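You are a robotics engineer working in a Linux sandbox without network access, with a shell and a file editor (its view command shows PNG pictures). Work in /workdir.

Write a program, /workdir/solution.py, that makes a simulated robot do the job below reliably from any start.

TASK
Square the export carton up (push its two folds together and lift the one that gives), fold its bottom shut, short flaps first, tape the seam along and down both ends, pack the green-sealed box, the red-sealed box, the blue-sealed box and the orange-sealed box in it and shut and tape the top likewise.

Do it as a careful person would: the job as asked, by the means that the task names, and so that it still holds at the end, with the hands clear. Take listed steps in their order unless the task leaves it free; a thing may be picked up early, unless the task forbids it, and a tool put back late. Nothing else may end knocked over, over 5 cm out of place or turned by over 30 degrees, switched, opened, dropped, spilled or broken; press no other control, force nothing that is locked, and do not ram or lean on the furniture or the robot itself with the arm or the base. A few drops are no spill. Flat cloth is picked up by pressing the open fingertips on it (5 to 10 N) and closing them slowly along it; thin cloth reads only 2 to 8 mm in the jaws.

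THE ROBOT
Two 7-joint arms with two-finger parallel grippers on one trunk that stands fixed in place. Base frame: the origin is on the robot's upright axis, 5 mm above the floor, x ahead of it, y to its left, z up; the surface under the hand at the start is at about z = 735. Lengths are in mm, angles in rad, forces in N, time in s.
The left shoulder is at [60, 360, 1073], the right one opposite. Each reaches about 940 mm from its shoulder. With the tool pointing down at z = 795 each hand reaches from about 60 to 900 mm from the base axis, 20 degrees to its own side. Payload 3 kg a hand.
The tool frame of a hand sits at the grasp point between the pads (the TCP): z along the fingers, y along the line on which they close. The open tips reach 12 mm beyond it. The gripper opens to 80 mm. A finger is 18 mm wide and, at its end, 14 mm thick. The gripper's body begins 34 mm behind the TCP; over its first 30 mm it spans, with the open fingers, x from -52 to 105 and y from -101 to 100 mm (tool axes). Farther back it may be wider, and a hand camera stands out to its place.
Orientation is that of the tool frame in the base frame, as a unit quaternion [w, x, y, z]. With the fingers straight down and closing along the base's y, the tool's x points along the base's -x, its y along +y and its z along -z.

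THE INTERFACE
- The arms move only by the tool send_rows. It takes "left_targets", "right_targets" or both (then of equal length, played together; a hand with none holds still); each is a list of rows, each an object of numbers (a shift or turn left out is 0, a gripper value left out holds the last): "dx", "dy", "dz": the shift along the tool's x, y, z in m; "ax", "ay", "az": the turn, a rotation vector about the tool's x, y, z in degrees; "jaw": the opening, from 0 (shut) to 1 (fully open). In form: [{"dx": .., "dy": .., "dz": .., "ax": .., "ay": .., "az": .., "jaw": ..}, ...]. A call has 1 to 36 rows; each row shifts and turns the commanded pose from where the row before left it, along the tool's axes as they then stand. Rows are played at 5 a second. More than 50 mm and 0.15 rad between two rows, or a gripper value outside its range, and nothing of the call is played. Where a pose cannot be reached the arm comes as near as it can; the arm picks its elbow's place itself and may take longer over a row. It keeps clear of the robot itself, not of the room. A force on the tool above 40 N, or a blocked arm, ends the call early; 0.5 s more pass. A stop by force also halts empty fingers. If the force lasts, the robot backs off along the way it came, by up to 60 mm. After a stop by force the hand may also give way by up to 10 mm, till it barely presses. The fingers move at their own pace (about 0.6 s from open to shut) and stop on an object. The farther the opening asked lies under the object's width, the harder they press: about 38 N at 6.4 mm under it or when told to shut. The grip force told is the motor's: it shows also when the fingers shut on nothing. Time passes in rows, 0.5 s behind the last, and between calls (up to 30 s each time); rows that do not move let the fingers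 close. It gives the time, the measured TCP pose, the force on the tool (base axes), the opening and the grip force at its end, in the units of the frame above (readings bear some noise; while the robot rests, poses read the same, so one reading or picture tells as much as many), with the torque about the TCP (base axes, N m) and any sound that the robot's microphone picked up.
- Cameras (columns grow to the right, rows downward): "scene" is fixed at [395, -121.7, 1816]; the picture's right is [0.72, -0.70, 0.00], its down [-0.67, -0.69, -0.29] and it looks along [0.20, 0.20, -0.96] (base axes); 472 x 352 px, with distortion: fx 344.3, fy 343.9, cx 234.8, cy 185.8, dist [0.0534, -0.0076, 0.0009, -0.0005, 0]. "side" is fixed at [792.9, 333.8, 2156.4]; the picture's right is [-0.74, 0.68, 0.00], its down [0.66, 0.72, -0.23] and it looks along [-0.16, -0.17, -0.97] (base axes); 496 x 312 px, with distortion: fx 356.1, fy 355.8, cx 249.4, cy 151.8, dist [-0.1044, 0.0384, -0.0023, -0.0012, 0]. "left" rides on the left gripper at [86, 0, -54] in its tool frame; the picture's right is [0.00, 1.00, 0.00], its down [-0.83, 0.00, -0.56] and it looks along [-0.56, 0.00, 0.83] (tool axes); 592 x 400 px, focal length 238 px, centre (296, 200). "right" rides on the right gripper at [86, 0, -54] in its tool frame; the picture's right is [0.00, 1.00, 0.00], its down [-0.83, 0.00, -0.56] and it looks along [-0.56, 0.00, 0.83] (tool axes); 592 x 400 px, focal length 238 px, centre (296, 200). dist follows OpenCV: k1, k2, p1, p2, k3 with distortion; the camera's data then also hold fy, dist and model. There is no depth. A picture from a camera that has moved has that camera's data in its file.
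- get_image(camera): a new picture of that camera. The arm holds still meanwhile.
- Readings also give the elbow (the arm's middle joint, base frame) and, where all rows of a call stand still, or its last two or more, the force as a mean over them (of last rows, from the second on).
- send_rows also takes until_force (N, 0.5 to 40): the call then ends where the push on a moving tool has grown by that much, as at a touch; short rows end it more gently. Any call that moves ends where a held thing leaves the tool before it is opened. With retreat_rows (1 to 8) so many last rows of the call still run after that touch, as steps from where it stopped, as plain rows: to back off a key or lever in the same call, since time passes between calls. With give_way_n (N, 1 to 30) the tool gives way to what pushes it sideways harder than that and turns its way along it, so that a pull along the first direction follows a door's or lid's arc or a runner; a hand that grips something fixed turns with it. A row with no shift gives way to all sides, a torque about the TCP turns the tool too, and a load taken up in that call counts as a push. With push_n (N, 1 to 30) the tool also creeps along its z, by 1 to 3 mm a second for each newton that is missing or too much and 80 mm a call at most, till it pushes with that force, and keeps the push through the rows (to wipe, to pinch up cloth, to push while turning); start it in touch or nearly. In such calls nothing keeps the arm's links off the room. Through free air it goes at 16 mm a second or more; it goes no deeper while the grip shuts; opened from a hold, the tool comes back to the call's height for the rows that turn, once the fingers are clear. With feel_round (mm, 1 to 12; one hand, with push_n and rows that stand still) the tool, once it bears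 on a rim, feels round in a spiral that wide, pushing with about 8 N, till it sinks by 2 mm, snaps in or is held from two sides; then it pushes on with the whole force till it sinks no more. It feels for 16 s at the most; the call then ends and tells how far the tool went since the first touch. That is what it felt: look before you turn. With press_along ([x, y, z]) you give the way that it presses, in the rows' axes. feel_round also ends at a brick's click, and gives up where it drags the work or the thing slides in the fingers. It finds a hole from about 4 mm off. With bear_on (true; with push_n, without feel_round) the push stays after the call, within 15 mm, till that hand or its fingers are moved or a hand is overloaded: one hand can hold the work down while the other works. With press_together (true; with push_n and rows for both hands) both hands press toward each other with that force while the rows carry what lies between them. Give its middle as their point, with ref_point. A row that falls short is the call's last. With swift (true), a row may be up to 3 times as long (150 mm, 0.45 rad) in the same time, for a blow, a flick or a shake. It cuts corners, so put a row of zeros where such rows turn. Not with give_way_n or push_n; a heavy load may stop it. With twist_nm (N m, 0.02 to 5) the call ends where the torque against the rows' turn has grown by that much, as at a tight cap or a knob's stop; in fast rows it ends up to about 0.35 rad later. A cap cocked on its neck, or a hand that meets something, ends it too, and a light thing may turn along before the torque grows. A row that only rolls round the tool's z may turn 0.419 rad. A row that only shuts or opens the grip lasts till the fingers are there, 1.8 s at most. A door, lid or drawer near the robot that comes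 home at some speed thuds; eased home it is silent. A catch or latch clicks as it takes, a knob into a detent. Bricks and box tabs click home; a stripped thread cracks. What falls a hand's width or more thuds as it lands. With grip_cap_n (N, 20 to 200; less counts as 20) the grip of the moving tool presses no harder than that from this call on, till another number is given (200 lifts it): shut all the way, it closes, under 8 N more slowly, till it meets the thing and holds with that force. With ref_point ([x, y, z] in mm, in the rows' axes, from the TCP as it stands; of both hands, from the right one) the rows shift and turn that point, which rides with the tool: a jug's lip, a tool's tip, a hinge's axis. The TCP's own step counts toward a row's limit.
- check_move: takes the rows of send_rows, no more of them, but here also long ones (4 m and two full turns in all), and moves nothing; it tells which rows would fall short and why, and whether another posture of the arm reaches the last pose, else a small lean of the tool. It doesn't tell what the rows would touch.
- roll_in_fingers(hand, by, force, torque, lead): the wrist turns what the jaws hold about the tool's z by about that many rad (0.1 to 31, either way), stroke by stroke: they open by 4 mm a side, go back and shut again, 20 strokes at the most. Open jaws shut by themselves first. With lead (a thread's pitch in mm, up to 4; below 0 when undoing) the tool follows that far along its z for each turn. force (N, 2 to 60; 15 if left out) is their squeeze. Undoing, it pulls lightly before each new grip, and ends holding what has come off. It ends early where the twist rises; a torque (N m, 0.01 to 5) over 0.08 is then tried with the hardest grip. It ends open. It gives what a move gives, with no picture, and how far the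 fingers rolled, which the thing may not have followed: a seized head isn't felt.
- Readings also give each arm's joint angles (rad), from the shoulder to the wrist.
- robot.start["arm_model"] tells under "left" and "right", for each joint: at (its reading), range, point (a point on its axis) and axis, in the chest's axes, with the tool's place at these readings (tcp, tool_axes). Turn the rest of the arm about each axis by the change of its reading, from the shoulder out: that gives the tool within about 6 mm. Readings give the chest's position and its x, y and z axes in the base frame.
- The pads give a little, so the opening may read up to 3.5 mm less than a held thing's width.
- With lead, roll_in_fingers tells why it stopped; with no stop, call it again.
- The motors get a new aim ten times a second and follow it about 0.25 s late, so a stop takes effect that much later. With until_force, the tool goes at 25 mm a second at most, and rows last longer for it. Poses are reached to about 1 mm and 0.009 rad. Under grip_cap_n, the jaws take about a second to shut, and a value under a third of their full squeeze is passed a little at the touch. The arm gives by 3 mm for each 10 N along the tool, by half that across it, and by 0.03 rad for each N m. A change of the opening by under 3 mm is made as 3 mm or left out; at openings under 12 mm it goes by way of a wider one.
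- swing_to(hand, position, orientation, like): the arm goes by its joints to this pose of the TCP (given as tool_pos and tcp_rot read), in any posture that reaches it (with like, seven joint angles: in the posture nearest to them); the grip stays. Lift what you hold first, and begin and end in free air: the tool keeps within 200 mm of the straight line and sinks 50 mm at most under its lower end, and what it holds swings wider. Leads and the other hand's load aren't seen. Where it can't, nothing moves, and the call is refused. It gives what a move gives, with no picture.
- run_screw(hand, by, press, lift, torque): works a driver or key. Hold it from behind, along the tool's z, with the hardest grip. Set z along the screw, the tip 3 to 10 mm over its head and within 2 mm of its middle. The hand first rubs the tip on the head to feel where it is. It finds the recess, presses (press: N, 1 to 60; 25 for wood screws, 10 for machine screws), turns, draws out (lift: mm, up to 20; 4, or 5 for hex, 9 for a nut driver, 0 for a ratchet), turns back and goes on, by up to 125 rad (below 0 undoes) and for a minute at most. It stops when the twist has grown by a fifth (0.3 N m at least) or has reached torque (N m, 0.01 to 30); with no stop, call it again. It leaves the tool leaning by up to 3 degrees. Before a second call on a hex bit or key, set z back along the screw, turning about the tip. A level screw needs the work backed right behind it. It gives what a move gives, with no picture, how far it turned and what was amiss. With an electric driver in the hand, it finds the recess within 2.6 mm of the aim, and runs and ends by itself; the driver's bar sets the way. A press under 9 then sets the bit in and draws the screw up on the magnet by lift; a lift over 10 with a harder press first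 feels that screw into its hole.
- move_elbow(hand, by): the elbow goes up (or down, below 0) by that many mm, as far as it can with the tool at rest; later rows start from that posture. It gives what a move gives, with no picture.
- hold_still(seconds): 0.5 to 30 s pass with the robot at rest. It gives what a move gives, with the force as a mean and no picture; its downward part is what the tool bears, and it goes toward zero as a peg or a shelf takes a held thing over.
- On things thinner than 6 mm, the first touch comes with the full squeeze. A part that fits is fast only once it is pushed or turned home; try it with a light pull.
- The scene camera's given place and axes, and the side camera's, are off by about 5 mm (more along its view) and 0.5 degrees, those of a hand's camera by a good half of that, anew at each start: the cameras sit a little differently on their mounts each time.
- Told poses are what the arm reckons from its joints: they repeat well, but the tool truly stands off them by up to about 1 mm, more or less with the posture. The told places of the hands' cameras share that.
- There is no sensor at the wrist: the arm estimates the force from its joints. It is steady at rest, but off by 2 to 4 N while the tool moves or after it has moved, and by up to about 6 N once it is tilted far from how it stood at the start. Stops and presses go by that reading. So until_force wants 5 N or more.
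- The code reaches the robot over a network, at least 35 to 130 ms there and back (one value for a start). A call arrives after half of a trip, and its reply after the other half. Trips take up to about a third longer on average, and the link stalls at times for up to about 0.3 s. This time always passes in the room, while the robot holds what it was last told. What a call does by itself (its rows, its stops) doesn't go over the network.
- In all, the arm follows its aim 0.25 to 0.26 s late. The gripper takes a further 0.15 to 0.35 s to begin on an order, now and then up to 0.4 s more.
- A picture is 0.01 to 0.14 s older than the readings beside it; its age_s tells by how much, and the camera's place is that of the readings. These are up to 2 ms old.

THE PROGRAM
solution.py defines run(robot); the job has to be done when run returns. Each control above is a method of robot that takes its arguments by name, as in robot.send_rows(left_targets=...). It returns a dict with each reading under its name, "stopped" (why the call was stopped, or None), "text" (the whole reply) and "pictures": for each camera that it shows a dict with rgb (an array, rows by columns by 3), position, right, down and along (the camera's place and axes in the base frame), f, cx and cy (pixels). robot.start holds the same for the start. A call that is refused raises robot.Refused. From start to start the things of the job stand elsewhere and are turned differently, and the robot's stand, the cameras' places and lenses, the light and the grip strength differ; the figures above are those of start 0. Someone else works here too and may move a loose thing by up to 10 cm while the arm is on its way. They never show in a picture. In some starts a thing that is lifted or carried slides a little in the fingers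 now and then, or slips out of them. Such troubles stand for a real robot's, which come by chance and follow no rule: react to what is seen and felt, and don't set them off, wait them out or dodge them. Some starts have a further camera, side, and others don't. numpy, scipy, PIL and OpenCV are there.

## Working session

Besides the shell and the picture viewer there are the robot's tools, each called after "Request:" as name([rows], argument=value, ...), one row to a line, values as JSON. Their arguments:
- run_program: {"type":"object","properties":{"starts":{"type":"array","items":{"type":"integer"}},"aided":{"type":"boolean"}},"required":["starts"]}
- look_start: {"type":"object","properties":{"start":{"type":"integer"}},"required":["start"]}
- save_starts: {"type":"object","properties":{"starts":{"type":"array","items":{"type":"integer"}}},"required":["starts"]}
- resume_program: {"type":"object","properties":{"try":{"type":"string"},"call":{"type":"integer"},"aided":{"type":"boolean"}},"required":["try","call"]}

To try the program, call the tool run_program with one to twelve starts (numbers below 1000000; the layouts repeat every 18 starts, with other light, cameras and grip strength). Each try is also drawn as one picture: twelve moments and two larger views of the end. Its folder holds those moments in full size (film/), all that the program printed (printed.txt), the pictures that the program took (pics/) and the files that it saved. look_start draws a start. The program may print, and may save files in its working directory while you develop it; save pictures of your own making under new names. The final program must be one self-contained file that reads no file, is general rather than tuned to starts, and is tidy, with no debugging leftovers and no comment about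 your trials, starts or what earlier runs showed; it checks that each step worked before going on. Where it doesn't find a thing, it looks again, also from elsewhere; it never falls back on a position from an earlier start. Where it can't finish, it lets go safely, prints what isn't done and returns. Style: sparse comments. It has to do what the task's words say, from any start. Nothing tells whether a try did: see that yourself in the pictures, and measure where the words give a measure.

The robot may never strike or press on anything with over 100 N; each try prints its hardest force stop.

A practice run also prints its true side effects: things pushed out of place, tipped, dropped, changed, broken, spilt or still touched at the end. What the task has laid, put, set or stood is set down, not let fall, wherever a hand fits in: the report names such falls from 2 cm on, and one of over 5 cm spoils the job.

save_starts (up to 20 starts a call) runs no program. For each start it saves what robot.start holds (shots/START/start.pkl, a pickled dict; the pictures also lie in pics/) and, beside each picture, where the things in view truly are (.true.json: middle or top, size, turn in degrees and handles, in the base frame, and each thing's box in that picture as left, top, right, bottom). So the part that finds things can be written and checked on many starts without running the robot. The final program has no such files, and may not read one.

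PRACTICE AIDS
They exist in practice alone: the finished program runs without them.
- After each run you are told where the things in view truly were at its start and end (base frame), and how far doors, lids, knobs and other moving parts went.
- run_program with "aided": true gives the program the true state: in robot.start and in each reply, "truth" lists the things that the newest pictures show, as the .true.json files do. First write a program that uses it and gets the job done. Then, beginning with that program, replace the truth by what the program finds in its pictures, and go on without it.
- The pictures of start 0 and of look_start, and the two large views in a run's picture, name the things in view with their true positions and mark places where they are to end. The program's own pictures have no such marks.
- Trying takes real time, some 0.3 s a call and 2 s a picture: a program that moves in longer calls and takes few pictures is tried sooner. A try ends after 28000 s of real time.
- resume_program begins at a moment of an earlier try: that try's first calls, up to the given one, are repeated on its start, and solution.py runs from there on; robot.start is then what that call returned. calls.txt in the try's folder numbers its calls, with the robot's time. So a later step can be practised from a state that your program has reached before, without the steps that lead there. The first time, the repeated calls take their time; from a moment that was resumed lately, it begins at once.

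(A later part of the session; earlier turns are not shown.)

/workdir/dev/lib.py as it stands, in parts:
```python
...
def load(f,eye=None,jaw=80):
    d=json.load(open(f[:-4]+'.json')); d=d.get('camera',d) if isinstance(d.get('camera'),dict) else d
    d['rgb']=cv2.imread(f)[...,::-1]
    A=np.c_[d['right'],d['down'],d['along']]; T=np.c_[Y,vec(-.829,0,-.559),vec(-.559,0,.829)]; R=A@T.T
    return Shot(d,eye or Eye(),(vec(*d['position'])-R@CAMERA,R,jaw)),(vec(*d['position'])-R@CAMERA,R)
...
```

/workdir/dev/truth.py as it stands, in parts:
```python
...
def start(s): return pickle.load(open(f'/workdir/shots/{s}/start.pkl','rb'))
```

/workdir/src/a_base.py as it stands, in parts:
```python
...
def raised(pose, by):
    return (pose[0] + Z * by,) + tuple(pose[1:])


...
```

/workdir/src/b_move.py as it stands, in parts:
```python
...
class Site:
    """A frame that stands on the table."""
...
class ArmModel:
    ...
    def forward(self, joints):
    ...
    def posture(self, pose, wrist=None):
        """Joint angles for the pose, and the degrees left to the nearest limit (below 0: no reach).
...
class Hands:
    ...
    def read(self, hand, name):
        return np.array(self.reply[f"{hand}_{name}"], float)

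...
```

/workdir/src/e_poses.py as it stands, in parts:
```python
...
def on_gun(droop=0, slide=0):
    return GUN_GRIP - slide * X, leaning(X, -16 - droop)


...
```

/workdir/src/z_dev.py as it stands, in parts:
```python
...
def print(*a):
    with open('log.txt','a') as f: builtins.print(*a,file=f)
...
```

```bash
cd /workdir && sed -n 1,380p src/g_job.py
```

```text
# ---------------------------------------------------------------- the job

def flap_folds(bottom=(0, 0), top=(0, 0)):
    """Folds of all flaps from those of each end's long and short ones."""
    return vec(*bottom, *bottom, *top, *top)


class Job:
    def __init__(self, robot):
        self.hands = Hands(robot)
        self.eyes = {hand: Eye() for hand in SIDES}
        self.table = 738.0
        self.tries, self.failures = 0, (Trouble, robot.Refused)
        self.lie, self.carton, self.folds = "flat", None, flap_folds()
        self.gun, self.gun_home, self.boxes = None, None, {}
        self.gun_seat, self.gun_slide = np.zeros((2, 2))
        self.gun_taken, self.tape_laid = False, False
        self.survey, self.room, self.work = [], None, None
        self.bearings = itertools.cycle((120, 40, 170, 80, 0))

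    @property
    def bench(self):
        return Site(z=self.table)

    @property
    def site(self):
        return Site(*self.carton[:3], self.table)

    @property
    def rim(self):
        return RIM_UPRIGHT if self.lie == "upright" else RIM_OVER

    def move(self, **ways):
        return self.hands.move(self.site, **ways)

    def shots(self, *hands):
        return [Shot(self.hands.robot.get_image(camera=hand)["pictures"][hand], self.eyes[hand],
                     self.hands.pose(hand) + (self.hands.jaw(hand),)) for hand in hands or SIDES]

    def overview(self, *hands):
        """Go to where the cameras see the whole table; to another such place at each new try."""
        shift = (vec(0, 0, 0), vec(-60, 50, -30), vec(40, -60, -20))[self.tries % 3]
        goals = {hand: (vec(505, 100 + 200 * SIDES[hand], 400) + shift, leaning(-X, -14), 80) for hand in hands or SIDES}
        self.hands.travel(self.bench, 370, **goals)

    def park_right(self):
        self.hands.travel(self.bench, 370, right=(vec(520, -360, 370), leaning(-X, 0), 80))

    def stations(self):
        self.hands.travel(self.site, self.rim + 130,
                          **both(lambda side: station(rot(Z, 15 * (self.tries % 2)) @ Y * side, self.rim)))

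    def see_carton(self, *hands):
        """Measure the carton afresh and tell how far it has moved."""
        shots, model, flat = self.shots(*hands), carton_model(self.lie, self.table), self.lie == "flat"
        guesses = [np.r_[self.carton[:4], 0, self.folds]] + [self.carton] * (not self.folded())

        def fitted(guess):
            square = abs(wrap(guess[5:], 90)) < 5
            return fit(shots, "brown", model, guess, np.r_[20, 20, 8, 4, 0, np.where(square, 0 if flat else 2.5, 10)])

        if flat:
            guesses += [np.r_[self.carton[:3], corner, 0, self.folds] for corner in (15, 30, 45)]
        reach, turns = (260, range(-84, 85, 6)) if flat or self.tries else (130, range(-36, 37, 6))
        searched = (search(shots, "brown", model, guess, reach, turns, 10) for guess in guesses)
        state, match = self.carton, 0
        for found in map(fitted, itertools.chain(guesses, searched)):
            state, match = found if found[1] > match + 0.06 else (state, match)
            if match > 0.7:
                break
        require(match > (0.6 if flat else 0.3), f"the carton does not look as it should (match {match:.2f})")
        moved = np.linalg.norm((state - self.carton)[:3] * vec(1, 1, 3))
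        if len(shots) > 1 or moved > 12:
            self.carton = state
        return moved

    @staticmethod
    def close_in(go, see):
        """Approach a thing until it is still where it was last seen."""
        for _ in range(4):
            go()
            if see() < 15:
                return
        raise Trouble("a thing keeps moving")

    def inspect(self):
        self.close_in(self.stations, self.see_carton)

    def squeeze(self):
        return (self.hands.read("left", "force") - self.hands.read("right", "force")) @ self.site.axes / 2

    def feel_down(self, hand, depth, force=8):
        return self.hands.move(**{hand: raised(self.hands.aim[hand], -depth)}, step=2, until_force=force)

    # finding the things

    def find_carton(self):
        self.overview()
        shots, model = self.shots(), carton_model("flat", self.table)
        spread = np.r_[30, 30, 10, 0, 10, np.zeros(8)]
        guess = search(shots, "brown", model, np.r_[580, 130, 0, 2.1, 0, self.folds], 340, range(-220, -40, 6))
        state, match = fit(shots, "brown", model, guess, spread)
        require(match > 0.35, "no flat carton is in view")
        state[2] = max(state[2] - vec(0, 180), key=lambda turn: slot_depth(shots, vec(*state[:2], turn, self.table + state[4])))
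        middle = (vec(*state[:2], 0) + vec(520, 80, 0)) / 2
        for bearing, aside, lean in ((130, 70, -8), (70, 10, 0)):
            self.hands.move(self.bench, **both(
                lambda side: viewing(middle + side * aside * Y, rot(Z, side * bearing) @ X, lean, 400)))
            shots += self.shots()
        state = self.calibrate(shots, state, spread)
        self.carton, self.survey = state, shots
        self.press_on_carton(dragging_hands(None, state, state))
        self.table = self.hands.pose("left")[0][2] - TIP - FLAT_TOP
        self.overview("left")
        self.calibrate(shots, state, spread * (np.arange(13) < 3))

    def calibrate(self, shots, guess, spread):
        eyes = list(self.eyes.values())
        state, match = fit(shots, "brown", carton_model("flat", self.table), guess, spread, eyes)
        require(match > 0.85, "the views of the flat carton disagree")
        for eye, mount in zip(eyes, state[13:].reshape(2, 6)):
            eye.mount = mount
        self.table += state[4]
        return np.r_[state[:4], 0, self.folds]

    def see_gun(self, reach=130):
        def model(state):
            return Site(*state, self.table).world(gun_faces())

        shots = self.shots("left")
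        guess = vec(660, 490, 0) if self.gun is None else self.gun
        state, match = fit(shots, "red", model, search(shots, "red", model, guess, reach, range(-48, 49, 8), 8), (9, 9, 5))
        require(match > 0.45, "the tape gun is not in view")
        self.gun = state
        self.survey += shots
        return np.linalg.norm((state - guess) * vec(1, 1, 3))

    def over_gun(self):
        self.hands.travel(self.bench, 330, left=viewing(vec(*self.gun[:2], 30) - 35 * Y, rot(Z, 55) @ X, -20, 290))

    def find_gun(self):
        self.hands.travel(self.bench, 370, left=viewing(vec(620 + 60 * (self.tries % 3), 370, 0), -X, -8, 500))
        self.see_gun(280)
        self.close_in(self.over_gun, self.see_gun)
        self.gun_home = self.gun
        self.overview("left")

    def view_from_above(self, hand, point):
        out = unit((self.hands.models[hand].points[0] - point) * FLAT)
        views = [viewing(self.bench.local(point), out, lean, 290 + 30 * (self.tries % 4)) for lean in range(-15, 31, 5)]
        view = max(views, key=lambda pose: min(self.spare(hand, [self.bench.pose(pose)]), 10))
        self.hands.travel(self.bench, 330, **{hand: view})

    def spare(self, hand, poses):
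        return min(self.hands.models[hand].posture(pose)[1] for pose in poses)

    def find_boxes(self):
        self.overview("right")
        shots = self.shots("right")
        near, _, score = max((find_box(shots, seal, vec(650, -150, self.table + BOX_TOP), 350) for seal in SEALS),
                             key=lambda found: found[2])
        require(score > 0.3, "no sealed box is in view")
        self.view_from_above("right", near)
        shots = self.shots("right")
        for seal in SEALS:
            self.see_box(shots, seal, near, 260)
        self.survey += shots
        self.overview("right")

    def see_box(self, shots, seal, near, reach):
        top, turn, score = find_box(shots, seal, near, reach)
        require(score > 0.35, f"the {seal}-sealed box is not in view")
        self.boxes[seal] = fit_box(shots[0], top, turn)
        return np.linalg.norm(top - near)

    def map_room(self):
        tops, turns = zip(*self.boxes.values())
        stand = Site(*np.mean(tops, axis=0)[:2], turns[1], self.table)
        self.room = Room(self.survey, self.table, carton_model("flat", self.table)(self.carton),
                         Site(*self.gun, self.table), stand)
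        self.work = work_place(self.room, self.hands.models)

    # squaring the carton up

    def press_on_carton(self, tips):
        hover = {hand: raised(tip, 170) for hand, tip in tips.items()}
        hover.setdefault("right", viewing(0 * Z, rot(Z, -120 - self.carton[2]) @ X, 15, 560))
        self.close_in(lambda: self.hands.travel(self.site, 200, **hover), self.see_carton)
        self.move(**{hand: raised(tip, 35) for hand, tip in tips.items()}, step=20)
        for hand in tips:
            require(self.feel_down(hand, 50), "the fingertip did not meet the carton")

    def make_room(self):
        """Slide the flat carton to where both hands fit beside its folds."""
        for _ in range(6):
            self.overview()
            self.see_carton()
            here = self.carton[:3]
            goal = opening_place(self.room, self.hands.models, here)
            if (goal == here).all():
                return
            via = slide_via(self.room, here, goal)
            goal = goal if np.linalg.norm(via - here) < 35 else via
            tips = dragging_hands(self.room, here, goal)
            self.press_on_carton(tips)
            if np.linalg.norm(self.carton[:3] - here) < 15:
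                held = {hand: (self.site.local(self.hands.aim[hand][0]) - 4 * Z, tip[1]) for hand, tip in tips.items()}
                way = [Site(*place, self.table) for place in np.linspace(self.carton[:3], goal + unit(goal - here) * 3, 6)]
                self.carton[:3] += 0.75 * (goal - here)
                self.hands.move(**{hand: [site.pose(pose) for site in way] for hand, pose in held.items()}, step=8, turn=2)
        raise Trouble("the flat carton would not slide clear")

    def open_carton(self):
        """Push the folds together, lift the one that gives and pinch it."""
        near, far = -HALF_FLAT * X, HALF_FLAT * X
        self.close_in(lambda: self.hands.travel(self.site, 220, left=pusher(near + vec(90, 0, 220), 20),
                                                right=lifter(far + vec(0, 0, 220), 12, 60)), self.see_carton)

        def hinged(corner, press):
            rising = far + (BOARD + WIDTH * sin(corner)) * Z
            sliding = far - (LENGTH + WIDTH * cos(corner)) * X
            return (pusher(sliding + press * X, np.interp(corner, (20, 70), (5, 43))),
                    lifter(rising - press * unit(rising - sliding - 2 * Z), 12, 60))

        def tilted(corner, rise, jaw, press=1):
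            span = LENGTH * slope(rise) + WIDTH * slope(rise + corner)
            rising, lean = far + vec(-2.5 * rise, 0, 6 + span[2]), 25 + rise / 4.5
            hook = lifter(rising - 24 * slope(90 - lean) + 2 * X, lean, jaw)
            return (pusher(rising * FLAT + (press - span[0]) * X, min(43, 8 + rise)),
                    astride(rising, corner, rise, lean, jaw) if rise > 20 else hook)

        def follow(pairs, **pace):
            self.move(**dict(zip(SIDES, map(list, zip(*pairs)))), **pace)

        self.move(left=[pusher(near + vec(-10, 0, 80), 5), pusher(near + vec(-5, 0, 25), 5)],
                  right=[lifter(far + vec(10, 0, 90), 12, 60), lifter(far + vec(10, 0, 55), 12, 60)], step=20)
        self.move(left=pusher(near + vec(-4, 0, 1), 5), step=5)
        if self.carton[3] < 9:
            self.move(right=lifter(far + vec(4, 0, 8), 12, 60), step=6)
            press = 13
            for _ in range(2):
                self.move(left=pusher(near + vec(press, 0, -1), 5), right=lifter(far + vec(-press, 0, 10), 12, 60), step=2)
                press = min(press + (self.squeeze() @ X + 33.5) / 3, 19)
            follow([hinged(corner, np.interp(corner, (8, 22, 45, 60), (press, 12, 6, 4)))
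                    for corner in (4, 8, 14, 22, 32, 45, 60)], step=5, turn=3)
            follow([hinged(*stage) for stage in ((45, 3), (30, 3), (20, 3), (18, -10))], step=6)
        self.move(right=[lifter(far + vec(8, 0, 25), 18, 58), lifter(far + vec(-6, 0, 14), 25, 56)], step=5)
        self.move(left=hinged(10, 16)[0], step=3)
        follow([tilted(22, 0, 50, 12)], step=5)
        require(self.squeeze() @ X < -4, "the fold slipped off the finger")
        follow([tilted(*stage) for stage in ((30, 8, 45, 4), (34, 18, 40), (34, 28, 34), (32, 40, 28))], step=7)
        backing = self.site.local(self.hands.aim["left"][0])
        pinch = tilted(32, 40, 28)[1][:2] + (0,)
        follow([((backing - 2 * i * X, leaning(X, -43)), pinch) for i in range(6)], grip_cap_n=20)
        self.hands.loaded.add("right")
        self.move(right=raised(pinch, 25), step=3)
        require(5 < self.hands.jaw("right") < 22, "the carton's fold is not in the fingers")
        self.move(left=pusher(vec(-150, 0, 100), 20), right=lifter(vec(110, 0, 380), 0, 0), step=15)

    def square_up(self):
        """Stand the opened sleeve on one fold and press the other down past square, so that it stays square."""
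        self.make_room()
        self.open_carton()
        place = squaring_place(self.room, self.hands.models, self.work)
        spot, hands = Site(*place, self.table), self.hands
        aside = self.site.pose(pusher(vec(-200, 0, 360), 0))
        hands.move(left=[aside, (vec(600, max(aside[0][1], 380), aside[0][2]), aside[1])])
        hands.move(spot, right=[lifter(380 * Z, 0, 0), lifter(350 * Z, 0, 0)], step=20)
        require(self.feel_down("right", 50, 6) and hands.jaw("right") > 5, "the sleeve did not come down on its fold")
        hands.release("right", 34)

        def diamond(corner):
            span = LENGTH * X + WIDTH * slope(corner)
            top, rise = np.linalg.norm(span) * Z, 90 - np.degrees(np.arctan2(span[2], span[0]))
            if corner < 75:
                return top - PALM * Z, lifter(top, 0, 0)[1], 14 + 100 * sin(corner / 2) / cos(corner / 2)
            return astride(top - Z, corner, rise, (90 - rise - corner / 2) * 0.6, np.interp(corner, (80, 120), (76, 30)))

        hands.move(spot, right=[diamond(corner) for corner in (25, 35, 45, 55, 65)], step=2)
        hands.move(spot, right=[diamond(corner) for corner in (80, 90, 100, 110, 120, 135)], step=5)
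        hands.wait(12)
        hands.move(spot, right=[astride(vec(-WIDTH, 0, BOARD) + LENGTH * slope(180 - corner), corner, 180 - corner, -10, 30)
                                for corner in (125, 110, 95, 85)], step=8)
        self.lie = "lying"
        self.carton = np.r_[spot.world(-WIDTH / 2 * X)[:2], place[2], 91, 0, self.folds]

    def stand_up(self):
        """Tip the sleeve onto its top flaps by one bottom flap and turn it to the place of work."""
        hands, edge = self.hands, 149 * Y
        self.overview("right")
        self.see_carton()
        require(abs(self.carton[3] - 90) < 12, "the sleeve did not stay square")
        hands.travel(self.site, 370, right=viewing(vec(0, 30, 110), rot(Z, 20) @ Y, 5, 430))
        hands.travel(self.site, 340, left=raised(tipping(edge - 60 * Y, 0), 130)[:1] + (leaning(X, 0), 40))
        hands.swing("left", self.site.pose(raised(tipping(edge - 50 * Y, 0), 90)))
        self.close_in(lambda: self.move(left=tipping(edge - 50 * Y, 0)), lambda: self.see_carton("right"))
        edge = edge - LENGTH / 2 * cos(self.carton[3]) * X
        self.move(left=tipping(edge, 0), step=10)
        require(2 < hands.grip("left", 20) < 6, "the flap is not in the fingers")
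        self.park_right()
        pivot = self.site.local(vec(*self.work[:2], self.table)) - 106 * Y
        self.move(left=[tipping(edge + (pivot - edge + 15 * Z) * part, 36 * part) for part in np.linspace(0, 1, 8)],
                  step=12, turn=3)
        self.move(left=[tipping(pivot - 2 * Z, angle) for angle in (36, 45, 55, 65, 75, 85)] + [tipping(pivot, 90)],
                  step=6, turn=2)
        start = Site(*self.work[:2], self.carton[2] + 90, self.table)
        held = start.local(hands.aim["left"][0]), start.axes.T @ hands.aim["left"][1]
        way = [Site(*self.work[:2], turn, self.table) for turn in np.linspace(self.carton[2] + 90, self.work[2] + self.carton[3] - 90, 12)]
        hands.move(left=[site.pose(raised(held, 12)) for site in way] + [way[-1].pose(raised(held, 2))], step=8, turn=4)
        hands.release("left", 30)
        self.lie = "over"
        self.carton[:4] = *self.work, 90

    # flaps

    def set_folds(self, long, short):
        self.folds = flap_folds((long, short)) if self.lie == "over" else flap_folds((90, 90), (long, short))

    def folded(self):
        return abs(self.carton[5:] - self.folds).max() < 28

    def check_flaps(self, what):
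        self.inspect()
        require(self.folded(), f"the {what} did not stay folded")

    def bring_to_work(self):
        """Look at the carton; if it has been moved, slide it back between fingertips on its long walls."""
        for _ in range(3):
            self.inspect()
            if np.linalg.norm((self.carton[:3] - self.work) * vec(1, 1, 3)) < 16:
                return
            inside = self.folds.min() < 0
            near, pressing = (both(lambda side: on_long_wall(self.rim, side, inside, gap)) for gap in (12, -4))
            self.move(**{hand: [raised(pose, 100), pose, pressing[hand]] for hand, pose in near.items()}, step=8)
            way = [Site(*place, self.table) for place in np.linspace(self.carton[:3], self.work, 6)]
            self.hands.move(**{hand: [site.pose(pose) for site in way] for hand, pose in pressing.items()}, step=5, turn=2)
            self.carton[:3] = self.work
            self.move(**{hand: [pose, raised(pose, 100)] for hand, pose in near.items()}, step=12)
        raise Trouble("the carton would not slide back")

    def spread_long_flaps(self):
        """Crease the long flaps outward, out of the way of the short ones and of the hands."""
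        self.inspect()
        rim = self.rim
        self.move(**both(lambda side: [raised(in_long_flap(rim, side, -30), 60), raised(in_long_flap(rim, side, 0, 10), 50),
                                       in_long_flap(rim, side, 0, 10)]), step=20)
        self.set_folds(-50, 0)
        self.move(**both(lambda side: [in_long_flap(rim, side, fold) for fold in range(-30, -91, -15)]), step=5)
        self.hands.wait(3)
        self.move(**both(lambda side: [in_long_flap(rim, side, fold) for fold in (-60, -30)]), step=10)
        self.check_flaps("spread flaps")

    def fold_short_flaps(self):
        """Over an empty carton they are creased well past level; over the boxes there is no room for that."""
        self.bring_to_work()
        rim, empty = self.rim, self.lie == "over"
        folds = np.linspace(25, 150 if empty else 98, 9)
        self.move(**both(lambda side: [station(rot(Z, 45) @ Y * side, rim - 20), raised(on_short_flap(rim, side, 0, 15), 60),
                                       on_short_flap(rim, side, 0, 15)]), step=20)
        self.set_folds(-50, 85 if empty else 60)
        self.move(**both(lambda side: [on_short_flap(rim, side, fold) for fold in folds]), step=5)
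        self.hands.wait(28)
        self.move(**both(lambda side: [on_short_flap(rim, side, fold) for fold in folds[-2:1:-2]]
                         + [raised(on_short_flap(rim, side, 0), 60), station(rot(Z, 45) @ Y * side, rim - 20)]), step=12)
        self.check_flaps("short flaps")

    def fold_long_flaps(self):
        self.bring_to_work()
        rim = self.rim
        above = both(lambda side: raised(on_long_flap(rim, side, -58, 15), 80))
        beside = both(lambda side: on_long_flap(rim, side, -58, 15))
        rising = both(lambda side: [on_long_flap(rim, side, fold) for fold in (-40, -20, 0, 20, 40, 55)])
        if self.lie == "over":
            self.move(**above)
            self.move(**beside, step=20)
            self.move(**rising, step=5)
        else:
            # The left hand keeps the short flaps down until the first long one covers them.
            high, low, down = (holding_down(vec(0, 40, rim + height), 90, 20) for height in (90, 45, -2))
            self.move(left=[high, low], right=[above["right"], beside["right"]], step=20)
```

```bash
cd /workdir && sed -n 380,730p src/g_job.py
```

```text
            self.move(left=[high, low], right=[above["right"], beside["right"]], step=20)
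            self.move(left=down, step=5)
            self.move(right=rising["right"], step=5)
            self.move(left=[high, above["left"], beside["left"]], step=15)
            self.move(left=rising["left"], step=5)
        self.set_folds(50, 80)
        self.move(**both(lambda side: [on_long_flap(rim, side, fold) for fold in (70, 90)]), step=5)
        self.hands.wait(25)
        self.move(**both(lambda side: [on_long_flap(rim, side, fold) for fold in (60, 30)]), step=10)
        self.check_flaps("long flaps")

    # taping

    def roller(self, x, z, steep, y=0):
        return rolling(vec(x, y, self.rim + BOARD + z), steep, on_gun(*self.gun_slide))

    def gun_aloft(self):
        return Site(self.gun[0] - 60, self.gun[1] - 90, 30, self.table).pose(raised(on_gun(), 280))

    def hover_over_gun(self, droop=0, height=100):
        pose = Site(*self.gun, self.table).pose(raised(on_gun(droop), height))
        self.hands.swing("left", pose, GUN_WRIST if -20 < self.gun[2] < 60 else None)

    def see_gun_slide(self):
        """How far the gun has drooped and slid in the fingers."""
        place, turn = self.hands.pose("left")
        *slide, match = find_gun_slide(self.shots("left")[0], lambda p: place + (p - GUN_GRIP) @ on_gun()[1] @ turn.T)
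        return vec(*slide) if match > 0.6 else vec(50, 0)

    def reach_for_gun(self):
        self.close_in(self.over_gun, self.see_gun)
        self.hover_over_gun()

    def grip_gun(self, lie=FACE_UP):
        hands, rest, hold = self.hands, Site(*self.gun, self.table), on_fallen_gun(lie)
        hands.move(rest, left=raised(hold, 55) + (50,), step=20)
        hands.move(rest, left=hold, step=10)
        self.gun_taken = True
        require(abs(hands.grip("left", 200) - 22) < 3, "the gun's handle is not in the fingers")
        self.gun_seat = self.see_gun_slide()
        hands.move(rest, left=raised(hold, 100), step=15)

    def take_gun(self):
        self.close_in(self.hover_over_gun, self.see_gun)
        self.gun_home = self.gun_home if self.tries else self.gun
        self.grip_gun()
        self.check_gun()

    def check_gun(self):
        self.gun_slide = self.see_gun_slide() - self.gun_seat
        require(abs(self.gun_slide).max() < 15, "the gun slid too far in the fingers")

    def put_gun_back(self):
        hands, home = self.hands, Site(*self.gun_home, self.table)
        self.gun = self.gun_home
        if np.linalg.norm(home.local(hands.aim["left"][0])) > 180:
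            hands.swing("left", self.gun_aloft())
        self.hover_over_gun(np.clip(self.see_gun_slide()[0] - 15, 0, 20))
        hands.move(home, left=raised(on_gun(), -1), step=5, until_force=20)
        hands.release("left", 50)
        hands.move(home, left=raised(on_gun(), 100) + (80,), step=20)
        require(self.see_gun() < 50, "the gun did not stay where it was put")
        self.gun_taken = False
        hands.swing("left", self.gun_aloft())

    def see_fallen_gun(self):
        """How the gun lies, and whether that is sure. If it is not found, the next look goes elsewhere."""
        for _ in range(3):
            point, shots = vec(*self.gun[:2], self.table + 170), []
            for aside in min(70, self.room.within(self.room.wall, point) - 170) - vec(0, 140):
                self.view_from_above("left", point + aside * Y)
                shots += self.shots("left")
                shots[-1].leave_out(carton_model(self.lie, self.table)(self.carton))
            lie, self.gun, likeness = find_fallen_gun(shots, self.gun, self.table)
            if likeness < 0.25:
                self.gun = self.site.world(rot(Z, next(self.bearings)) @ X * 260) * FLAT
            elif likeness > 0.65 or np.linalg.norm((self.gun - point)[:2]) < 60:
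                return lie, likeness > 0.55
        raise Trouble("the tape gun is not in view")

    def poke(self, points):
        """Bring the left fingertips to the first of these points in the gun's frame; give the poses for all."""
        way = [self.bench.pose(pose) for pose in poking(self.room, self.hands.models["left"], Site(*self.gun).world(points))]
        self.hands.travel(Site(), self.table + 340, left=raised(way[0], 60))
        self.hands.move(left=way[0], step=12)
        return way

    def drag_gun(self, lie, shift):
        top = fallen(GUN_ROLL, lie) * FLAT + 55 * Z
        way = self.poke(top + np.array([70 * Z, 0 * Z, shift @ rot(Z, self.gun[2])]))
        require(self.feel_down("left", 85), "the fingertips did not meet the gun")
        pressing = self.hands.aim["left"][0] - 3 * Z
        self.hands.move(left=[(pressing, way[0][1]), (pressing + shift, way[0][1])], step=8)
        self.gun = self.gun + shift

    def topple_gun(self, lie):
        """Push the top of the roll over, about the plate's lower edge."""
        side, edge = sin(lie[0]), fallen(GUN_ROLL * FLAT, lie) * FLAT
        arc = [rot(X, -side * tilt) @ vec(0, -side * gap, 85) for tilt, gap in ((0, 90), (0, 70), (20, 70), (45, 65))]
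        self.hands.move(left=self.poke(edge + np.array(arc)), step=6)

    def stand_gun_on_its_roll(self):
        hands, spot = self.hands, Site(*rolling_over_place(self.room, self.hands.models), self.table)
        hands.swing("left", spot.pose(raised(gun_on_its_roll(), 220)))
        hands.move(spot, left=raised(gun_on_its_roll(), 30), step=20)
        self.feel_down("left", 35, 6)
        hands.release("left", 80)
        hands.move(left=withdrawn(hands.aim["left"], 70), step=8)
        self.gun = spot.origin * FLAT

    def recover_gun(self):
        """Bring a gun that has slipped out of the fingers back to its place, face up."""
        self.inspect()
        self.park_right()
        self.room.blocks[:-1] = [(self.site, (-110, -80, 0), (110, 80, self.rim + 50))]
        for _ in range(10):
            lie, sure = self.see_fallen_gun()
            if sure and lie == FACE_UP and np.linalg.norm((self.gun - self.gun_home) * vec(1, 1, 2)) < 30:
                self.gun_taken = False
                return
            shift = gun_shift(self.room, self.hands.models, self.gun, lie, 0 if sure else 80)
            if shift.any():
                self.drag_gun(lie, shift)
            elif lie in ON_EDGE:
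                self.topple_gun(lie)
            else:
                self.hover_over_gun(height=300)
                self.grip_gun(lie)
                self.hands.rise(self.table + 340, step=20)
                (self.put_gun_back if lie == FACE_UP else self.stand_gun_on_its_roll)()
        raise Trouble("the tape gun could not be laid back")

    def roll(self, *track, step=3):
        """Take the roller through places (x, z, steep) in the plane of the seam."""
        self.move(left=[self.roller(*place) for place in track], step=step, turn=2)

    def stick(self, place, inward):
        """Roll to the place; dab it harder and harder unless the tape is heard to unroll."""
        dabs = [(place - 6 * inward, place + depth * inward, place - 6 * inward) for depth in range(6, 17, 2)]
        for track in [(place,)] + dabs:
            self.roll(*track, step=3 if len(track) == 1 else 45)
            heard, self.hands.heard = self.hands.heard, ""
            require("snap" not in heard, "the tape tore")
            if "rip" in heard:
                return True
        return False

    def tape_wall(self, start, depths, steep):
        def twist():
            return self.hands.read("left", "torque") @ self.site.axes[:, 1]

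        self.roll((start, depths[0], steep))
        end, free = np.sign(start), twist()
        for x in start - end * np.arange(1.5, 15, 1.5):
            self.roll((x, depths[0], steep))
            if end * (free - twist()) > 0.25:
                break
        for z in depths:
            require(self.stick(vec(x, z, steep), -end * X), "the tape does not stick to the carton's end")
            self.roll((x, z, steep))

    def tape_seam(self, places, z, free):
        """Keep up the roller's push along the seam, and give the height at which it ends."""
        stuck = [True]
        for x in places:
            stuck.append(self.stick(vec(x, z, np.interp(x, (-96, -55, 96), (95, 86, 56))), vec(0, -0.4, 0)))
            require(any(stuck[-2:]), "the tape does not stick to the seam")
            z += np.clip(0.3 * (self.hands.read("left", "force")[2] - free - 7.5), -1.2, 1.2)
        return z

    def draw_gun_off(self):
        place, turn = self.hands.aim["left"]
        if abs(self.site.local(place)[1]) < 80 and turn[2, 2] > -0.5:
            off = 5 * np.sign(self.site.local(place)[0])
            self.hands.move(left=[(place + self.site.axes @ shift, turn) for shift in ((off, 20, 10), (off, 120, 45))], step=12)
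            self.move(left=self.roller(0, 60, 90, 125), step=15)

    def lay_tape(self):
        """Roll the tape up the near end, along the seam and down the far end, and tip the gun onto its blade there."""
        hands, places = self.hands, np.linspace(-96, 96, 12)

        def holder(x, y, z):
            return holding_down(vec(x, y, self.rim + BOARD + z), *((-90, 45) if y else (-45, 30)))

        self.close_in(lambda: self.move(right=station(-Y, self.rim)), lambda: self.see_carton("right"))
        self.move(right=holder(40, 0, 80))
        self.move(right=holder(40, 0, -9), step=8)
        self.set_folds(90, 90)
        self.take_gun()
        hands.swing("left", self.gun_aloft())
        hands.swing("left", self.site.pose(self.roller(-135, 60, 90, 125)))
        self.check_gun()
        self.move(left=[self.roller(-135, 20, 90, 110), self.roller(-132, -20, 92, 60), self.roller(-128, -56, 95)], step=15)
        hands.heard = ""
        self.tape_wall(-124, (-56, -32, -12), 95)
        self.roll((-119, 6, 95), (-112, 13, 95), (-101, 13, 95))
        free = hands.read("left", "force")[2]
        z = self.tape_seam(places[:3], 6, free)
        self.move(right=[holder(40, 0, 40), holder(0, -62, 25)], step=15)
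        self.move(right=holder(0, -62, -9), step=5)
        self.tape_seam(places[3:], z, free)
        self.roll((102, 13, 56), (114, 13, 56), (124, 5, 56), (129, -8, 48))
        self.tape_wall(129, (-12, -32, -52), 40)
        self.roll((122, -52, 50), (118, -52, 63))
        self.tape_laid = True
        self.draw_gun_off()

    def tape(self):
        if self.gun_taken:
            self.recover_gun()
        if not self.tape_laid:
            self.bring_to_work()
            self.reach_for_gun()
            self.lay_tape()
            self.put_gun_back()
        self.tape_laid = False
        self.inspect()
        seam = grid(np.linspace(-88, 88, 6), (-16, -12, -8, 8, 12, 16), (self.rim + BOARD,)).reshape(6, 6, 3)
        tint = [shot.at(shot.warm, self.site.world(seam)) - shot.at(shot.warm, self.site.world(seam * vec(1, 4, 1)))
                for shot in self.shots()]
        require(np.mean(tint, axis=2).max(axis=0).min() > 0.15, "the seam is not taped over")

    # turning over and packing

    def turn_over(self):
        hands = self.hands
        self.bring_to_work()
        low, high = 101 * Z, 128 * Z

        def holds(middle, roll, gap):
            return both(lambda side: squeezing(side, middle, roll, gap))

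        for hand, pose in holds(high + 170 * Z, 0, 50).items():
            hands.swing(hand, self.site.pose(pose))
        self.move(**holds(high + 60 * Z, 0, 20), step=20)
        self.move(**holds(high, 0, 15), step=20)
        self.move(**holds(high, 0, -4.5), step=4)
        require(self.squeeze() @ Y > 6, "the carton is not between the hands")
        air = vec(15, 0, 300)
        stages = [(high + 20 * Z, 0), (air, 0)] + [(air, roll) for roll in range(6, 181, 6)] + [(low + 15 * Z, 180)]
        self.move(**both(lambda side: [squeezing(side, *stage, -4.5) for stage in stages]), step=10)
        self.move(**holds(low - Z, 180, -4.5), step=2)
        self.lie = "upright"
        self.set_folds(0, 0)
        self.move(**holds(low, 180, 15), step=4)
        self.move(**both(lambda side: [squeezing(side, low + 60 * Z, 180, 20), squeezing(side, air, 180, 50)]), step=20)
        for hand, side in SIDES.items():
            hands.swing(hand, self.site.pose(station(side * Y, self.rim + 30)))
        self.inspect()

    def plan_pick(self, seal):
        """The hand and its poses at the box, lifting it and over the carton; leant only as far as reach demands."""
        top, turn = self.boxes[seal]
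        plans = []
        for hand, end, lean in itertools.product(("right", "left"), (0, 180), (0, 8, 16, 24)):
            out, offset = rot(Z, turn + end) @ X, 10 + 0.6 * lean
            grasp = top - offset * out, leaning(out, -lean)
            clear = grasp[0] + 145 * Z - 2 * lean * out
            reach = (clear - self.hands.models[hand].points[0]) * FLAT
            aloft = clear + 105 * Z - unit(reach) * max(0, np.linalg.norm(reach) - 680 - 2 * lean)
            way = [grasp, raised(grasp, 45), (clear, grasp[1]), (aloft, grasp[1])]
            forearm = abs(self.site.local(self.hands.models[hand].forearm(grasp)))
            gap = np.linalg.norm(np.maximum(forearm - (LENGTH / 2, WIDTH / 2, RIM_OVER), 0), axis=1).min() - 45
            for out in (-X, X):
                inside = (lean / 2 - 4 - offset) * out + (BOX_TOP + 4) * Z, leaning(out, -lean)
                spare = self.spare(hand, way + [self.site.pose(raised(inside, up)) for up in (0, 246)])
                worth = min(spare, gap / 2 - 4, 12) - lean / 6 - 3 * (hand == "left") - out[0] / 4
                plans.append((worth, hand, way, inside))
        return max(plans, key=lambda plan: plan[0])[1:]

    def pack(self, seal):
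        hands, count = self.hands, SEALS.index(seal)
        hand = self.plan_pick(seal)[0]
        other = "left" if hand == "right" else "right"
        hands.travel(self.site, 340, **{other: viewing(100 * Z, rot(Z, 20 * SIDES[other]) @ Y * SIDES[other], 20, 520)})
        self.close_in(lambda: self.view_from_above(hand, self.boxes[seal][0]),
                      lambda: self.see_box(self.shots(hand), seal, self.boxes[seal][0], 130))
        chosen, way, inside = self.plan_pick(seal)
        require(chosen == hand, "the box now lies better for the other hand")
        hands.swing(hand, way[3])
        hands.move(**{hand: [way[2] + (46,), way[1]]}, step=25)
        hands.move(**{hand: way[0]}, step=8)
        require(23 < hands.grip(hand, 20, 22) < 28, f"the {seal}-sealed box is not in the fingers")
        hands.move(**{hand: way[1]}, step=8)
        hands.move(**{hand: way[2:]}, step=20)
        self.see_carton(other)

        def at(y, z):
            return inside[0] + vec(0, y, z), inside[1]

        # Each box first shoves those before it to the wall, then backs off to leave the fingers room.
        entry, shove = (-44, 60 - 25 * count) if count else (10, 10)
        final = shove - 21 if count else entry
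        self.move(**{hand: [at(entry, 246), at(entry, 160)]}, step=25)
        self.move(**{hand: at(entry, 40)}, step=10)
        self.move(**{hand: [at(max(entry, -36), 14), at(shove, 14), at(final, 14)]}, step=5)
        self.feel_down(hand, 15)
        hands.release(hand, 29)
        self.move(**{hand: [at(final, 40), at(0, 170)]}, step=15)
        top, _, score = find_box(self.shots(hand), seal, self.site.world((BOX_TOP + 4) * Z), 70)
        require(score > 0.2, f"the {seal}-sealed box is not in the carton")

    def back_off(self):
        """Set down what is held and take both hands up."""
        hands = self.hands
        if self.gun_taken and "left" in hands.loaded:
            with contextlib.suppress(*self.failures):
                if hands.jaw("left") > 15:
                    self.draw_gun_off()
                    self.park_right()
                    self.put_gun_back()
            if self.gun_taken:
                self.gun = hands.pose("left")[0] * FLAT
        for hand in list(hands.loaded):
            hands.loaded.discard(hand)
            if hands.jaw(hand) > 2:
                self.feel_down(hand, hands.aim[hand][0][2] - self.table - 25)
            hands.release(hand, hands.jaw(hand) + 20)
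        hands.rise(self.table + 340, step=15)

    def attempt(self, name, step):
        for self.tries in range(6):
            try:
                step()
                return True
            except self.failures as trouble:
                print(f"Trying to {name}: {trouble}")
            for _ in range(3):
                with contextlib.suppress(*self.failures):
                    self.back_off()
                    break
        return False

    def steps(self):
        def shut(end):
            return [(f"fold the short {end} flaps", self.fold_short_flaps),
                    (f"fold the long {end} flaps", self.fold_long_flaps), (f"tape the {end}", self.tape)]

        return [("find the carton", self.find_carton), ("find the tape gun", self.find_gun),
                ("find the boxes", self.find_boxes), ("choose a place to work", self.map_room),
                ("square the carton up", self.square_up), ("stand it bottom up", self.stand_up),
                ("spread the long bottom flaps", self.spread_long_flaps), *shut("bottom"),
                ("turn the carton over", self.turn_over), ("spread the long top flaps", self.spread_long_flaps),
                *[(f"pack the {seal}-sealed box", functools.partial(self.pack, seal)) for seal in SEALS], *shut("top")]
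```

```bash
cd /workdir && cat dev/lib.py dev/ed.py lg.sh sm.sh gl.sh last.sh; ls runs | tail -20; ls shots | head -30; df -h /workdir | tail -1
```

```text
import sys,glob,json,pickle,time,os
for f in sorted(glob.glob('/workdir/src/[a-g]_*.py')): exec(open(f).read())
np.set_printoptions(precision=1,suppress=True,linewidth=220)
def load(f,eye=None,jaw=80):
    d=json.load(open(f[:-4]+'.json')); d=d.get('camera',d) if isinstance(d.get('camera'),dict) else d
    d['rgb']=cv2.imread(f)[...,::-1]
    A=np.c_[d['right'],d['down'],d['along']]; T=np.c_[Y,vec(-.829,0,-.559),vec(-.559,0,.829)]; R=A@T.T
    return Shot(d,eye or Eye(),(vec(*d['position'])-R@CAMERA,R,jaw)),(vec(*d['position'])-R@CAMERA,R)
def sheet(ims,cols,out='/workdir/v/a.png'):
    h=max(i.shape[0] for i in ims); w=max(i.shape[1] for i in ims); o=np.zeros((h*-(-len(ims)//cols),w*cols,3),np.uint8)
    for k,i in enumerate(ims): o[k//cols*h:k//cols*h+i.shape[0],k%cols*w:k%cols*w+i.shape[1]]=i
    cv2.imwrite(out,o[...,::-1])
def sub(p,*pairs):
    p='/workdir/src/'+[f for f in __import__('os').listdir('/workdir/src') if f.startswith(p)][0]; s=open(p).read()
    for a,b in pairs:
        if isinstance(a,tuple): a=s[s.index(a[0]):s.index(a[1],s.index(a[0]))]
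        assert s.count(a)==1,(s.count(a),a)
        s=s.replace(a,b)
    open(p,'w').write(s)
import glob
def ed(*pairs):
    for a,b in pairs:
        k=a[0] if isinstance(a,tuple) else a
        fs=[f for f in glob.glob('/workdir/src/*.py') if k in open(f).read()]; assert len(fs)==1,(fs,k)
        sub(fs[0].split('/')[-1],(a,b))
# lg.sh [NNN|-] [grep pattern]
cd /workdir; n=$(basename $(bash last.sh) | cut -d_ -f1); [ -n "$1" ] && [ "$1" != - ] && n=$1
for d in $(ls -d runs/${n}* | sort -V); do echo "#### $d"; grep -E "${2:-.}" $d/log.txt | head -${4:-150} | cut -c1-${3:-220}; done
# summary of logs: sm.sh [NNN]
bash /workdir/lg.sh ${1:--} 'Trying|whole|REFUSED|leant|FAILED|DONE|Error|thud|crack|limit|blocked|out of reach|== 4' 230
python3 /workdir/wall.py $1
bash /workdir/lg.sh ${1:--} '^#|^==|see_fallen|Trying|REFUSED|FAILED|DONE|Error|limit|blocked|reach|WALL|heard|Q\[' 170 300 | sed 's/np.float64(\(0\...\)[0-9]*)/\1/; s/array//; s/find_fallen_gun//; s/see_fallen_gun p[0-9]* m[0-9.]* \[[^]]*\]//'
D=$(ls -d /workdir/runs/* | sort -V | tail -1); echo $D
089_start5
089_start8
089_start9
090_start11
090_start13
090_start14
090_start15
090_start16
090_start17
090_start8
091_start36
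091_start37
091_start38
091_start40
091_start43
091_start49
092_start10
093_start10
094_start40
095_start40
0
1
10
11
12
13
14
15
16
17
2
3
4
5
6
7
8
9
/dev/vda        252G  3.3G   78G   4% /
```

```bash
cd /workdir && cat > dev/t20.py <<'E'
exec(open('/workdir/dev/lib.py').read())
st=pickle.load(open('/workdir/shots/0/start.pkl','rb')); m=ArmModel(st,'left')
def solve(pose,joints,free):
    joints=joints.copy()
    for _ in range(40):
        tool, turn, points, axes = m.forward(joints)
        miss = np.r_[(pose[0] - tool) / 300, Rotation.from_matrix(pose[1] @ turn.T).as_rotvec()]
        slopes = np.r_[np.cross(axes, tool - points).T / 300, axes.T] * free
        step = slopes.T @ np.linalg.solve(slopes @ slopes.T + 1e-3 * np.eye(6), miss)
        joints += step / max(1, abs(step).max() / 0.2)
    return joints,abs(miss).max()
I=lambda v:'['+' '.join('%4d'%round(x) for x in v)+']'
for x,y in((468,287),(511,208),(550,400),(650,350),(660,500),(750,450),(500,520)):
    for hd in range(-20,91,10):
        pose=Site(x,y,hd,738).pose(raised(on_gun(),0)); q,s=m.posture(pose)
        if s>10: continue
        o=f'{x} {y} {hd:4d} {I(np.degrees(q))} {s:.0f}'
        for w in(-200,110):
            j=q.copy(); j[6]=np.radians(w); j,e=solve(pose,j,np.arange(7)!=6); o+=f' | {I(np.degrees(j))} e{I(m.forward(j)[2][3])} {e:.3f}'
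        print(o)
E
python3 dev/t20.py | cut -c1-200
```

```text
468 287  -20 [   8   23    0  165   -8  -23 -184] 9 | [  -5   23   17  164   10  -23 -200] e[ 259  354 1332] 0.000 | [ -38   40   56  157   57  -35  110] e[ 291  452 1285] 0.000
468 287  -10 [  14   23    0  164    3  -23 -179] 10 | [  -3   24   22  163   26  -24 -200] e[ 262  341 1329] 0.000 | [ -41   51   62  154   63  -47  110] e[ 312  484 1239] 0.000
650 350  -20 [   7   32    0  129   54    4  114] 5 | [ -13   33   12  134   -4   -1 -200] e[ 296  396 1295] 0.000 | [  12   33   -4  129   60    6  110] e[ 296  316 1294] 0.000
650 350  -10 [   8   33    0  131   45    1  133] -14 | [  -1   32    5  134   12   -2 -200] e[ 298  358 1297] 0.000 | [  46   41  -36  125   84   20  110] e[ 275  209 1267] 0.000
660 500  -10 [  -9   34    0  126   46    7  116] 3 | [ -31   35   15  129  -10    3 -200] e[ 283  470 1284] 0.000 | [  -2   35   -6  124   55   10  110] e[ 307  377 1286] 0.000
660 500    0 [  -8   35    0  127   38    3  135] -16 | [ -19   34    7  129    6    1 -200] e[ 296  431 1288] 0.000 | [  25   41  -32  122   77   20  110] e[ 315  288 1264] 0.000
750 450  -20 [  -6   42    0  110   28   15  127] -8 | [ -29   45   20  111  -18   14 -200] e[ 315  472 1244] 0.000 | [  14   45  -20  107   56   24  110] e[ 337  322 1242] 0.000
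750 450  -10 [  -6   42    0  112   21   12 -216] -7 | [ -16   42    8  112    0   11 -200] e[ 326  423 1252] 0.000 | [  45   65  -56  106   90   46  110] e[ 326  193 1164] 0.010
```

```bash
cd /workdir && cat > dev/t21.py <<'E'
exec(open('/workdir/dev/lib.py').read())
I=lambda v:'['+' '.join('%4d'%round(x) for x in v)+']'
for n in range(18):
    st=pickle.load(open(f'/workdir/shots/{n}/start.pkl','rb')); m=ArmModel(st,'left')
    g=[t for f in glob.glob(f'/workdir/shots/{n}/pics/*.true.json') for t in (lambda d:d if isinstance(d,list) else d.get('things',d))(json.load(open(f))) if t['name']=='red tape gun'][0]
    x,y,z=g['centre']; hd=g['yaw']
    pose=Site(x,y,hd,z-29).pose(raised(on_gun(),100)); q,s=m.posture(pose); q2,s2=m.posture(pose,-190); q3,s3=m.posture(raised(pose,-100))
    print(n,I([x,y,hd]),I(np.degrees(q)),'%.0f %.0f'%(s,s3),I(np.degrees(q2)),'%.0f'%s2)
for x,y in((468,287),(511,208),(600,300)):
    for hd in range(-40,81,20):
      for h in (300,):
        pose=Site(x,y,hd,738).pose(raised(on_gun(),h)); q,s=m.posture(pose); q2,s2=m.posture(pose,-190); q3,s3=m.posture(raised(pose,-h))
        print(I([x,y,hd]),I(np.degrees(q)),I(np.degrees(q3)[4:]),'%.0f %.0f'%(s,s3),I(np.degrees(q2)),'%.0f'%s2)
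E
python3 dev/t21.py | cut -c1-200
```

```text
0 [ 667  492    3] [ -10   20    0  132   10   12 -197] 12 -5 [ -19   20    7  132    1   12 -190] 19Traceback (most recent call last):
  File "/workdir/dev/t21.py", line 5, in <module>
    g=[t for f in glob.glob(f'/workdir/shots/{n}/pics/*.true.json') for t in (lambda d:d if isinstance(d,list) else d.get('things',d))(json.load(open(f))) if t['name']=='red tape gun'][0]
      ~~~~~~~~~~~~~~~~~~~~~~~~~~~~~~~~~~~~~~~~~~~~~~~~~~~~~~~~~~~~~~~~~~~~~~~~~~~~~~~~~~~~~~~~~~~~~~~~~~~~~~~~~~~~~~~~~~~~~~~~~~~~~~~~~~~~~~~~~~~~~~~~~~~~~~~~~~~~~~~~~~~~~~~~~~~~~~~~~~^^^
IndexError: list index out of range
```

```bash
cd /workdir && sed -i "s/if t\['name'\]=='red tape gun'\]\[0\]/if t['name']=='red tape gun']\n    if not g: continue\n    g=g[0]/" dev/t21.py && python3 dev/t21.py | cut -c1-200
```

```text
0 [ 667  492    3] [ -10   20    0  132   10   12 -197] 12 -5 [ -19   20    7  132    1   12 -190] 19
3 [ 629  495   15] [ -12   14    0  139   -5   11 -172] 35 32 [  14   16  -22  138   19   11 -190] 19
6 [ 819  391   -1] [  -1   37    0  100    1   27 -183] 26 25 [   7   38   -9  100   12   27 -190] 19
7 [ 573  388   17] [  -3    7    0  150  -26    9 -140] 24 -22 [  69   17  -61  148   40   11 -190] 19
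13 [ 791  467   18] [  -6   36    0  104   -8   24 -162] 47 49 [  26   43  -34  102   37   29 -190] 19
15 [ 762  443    3] [  -5   29    0  113    2   21 -184] 25 24 [   2   30   -7  113   10   22 -190] 19
[ 468  287  -40] [   6  -39    0  159   12   47 -221] [ 115    6   44] -12 26 [  46  -49  -40  158  -29   51 -190] 16
[ 468  287  -20] [  11  -40    0  161    4   43 -191] [  -8  -23 -184] 13 9 [  13  -40   -2  161    2   43 -190] 13
[ 468  287    0] [  15  -38    0  160   -6   43 -161] [  15  -22 -175] 14 11 [ -23  -47   38  158   33   50 -190] 16
[ 468  287   20] [  18  -34    0  156  -14   47 -133] [-105    7  -50] 18 27 [ 125   81 -119  151   63   80 -190] 18
[ 468  287   40] [  21  -29    0  151  -18   52 -109] [ -82   12  -49] 23 27 [  54  149 -163  141   94  159 -190] -39
[ 468  287   60] [  22  -23    0  144  -19   58  -88] [ -62   17  -46] 30 28 [  50  151 -164  136   89  164 -190] -50
[ 468  287   80] [  21  -18    0  138  -18   64  -70] [ -45   23  -42] 36 31 [ 134   57  -97  139   82   44 -190] -155
[ 511  208  -40] [  17  -27    0  151    9   41 -209] [ -37  -14 -175] 0 19 [  50  -32  -33  151  -16   42 -190] 19
[ 511  208  -20] [  21  -27    0  151    0   39 -179] [   1  -15 -180] 23 18 [   1  -28   20  151   15   40 -190] 19
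[ 511  208    0] [  24  -24    0  149  -10   41 -150] [  47  -12 -193] 25 16 [ 141   48 -121  146   46   54 -190] 19
[ 511  208   20] [  27  -20    0  144  -16   46 -123] [ -78   10  -67] 30 34 [  93  125 -131  137   93  127 -190] -22
[ 511  208   40] [  28  -15    0  138  -19   53 -101] [ -60   16  -61] 36 36 [  78  142 -141  131   91  148 -190] -45
[ 511  208   60] [  29  -10    0  131  -19   60  -82] [ -45   23  -54] 43 39 [ 122  103 -107  136   94   95 -190] -123
[ 511  208   80] [  28   -5    0  125  -17   66  -65] [ -33   29  -46] 49 44 [ 143   64  -95  130   83   50 -190] -188
[ 600  300  -40] [   3  -14    0  138   14   43  134] [  69    8   83] -15 36 [-104   38  112  136  -36   50 -190] 19
[ 600  300  -20] [   6  -15    0  140    6   39 -198] [ -49   -8 -153] 11 -21 [  31  -16  -24  140   -5   39 -190] 19
[ 600  300    0] [   9  -14    0  139   -4   39 -168] [  43   -7 -206] 35 -21 [ 132   24 -124  138   27   42 -190] 19
[ 600  300   20] [  12  -11    0  136  -12   42 -140] [ -66    7  -92] 38 40 [ 104   63 -107  131   61   68 -190] 19
[ 600  300   40] [  14   -7    0  130  -17   49 -116] [ -54   15  -80] 44 44 [  99  102 -105  125   78  101 -190] -54
[ 600  300   60] [  15   -2    0  123  -19   56  -95] [ -43   23  -69] 51 48 [  86  132 -119  122   92  132 -190] -80
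[ 600  300   80] [  15    3    0  116  -18   64  -77] [ -33   30  -59] 58 53 [ 127   66  -95  125   79   56 -190] -175
```

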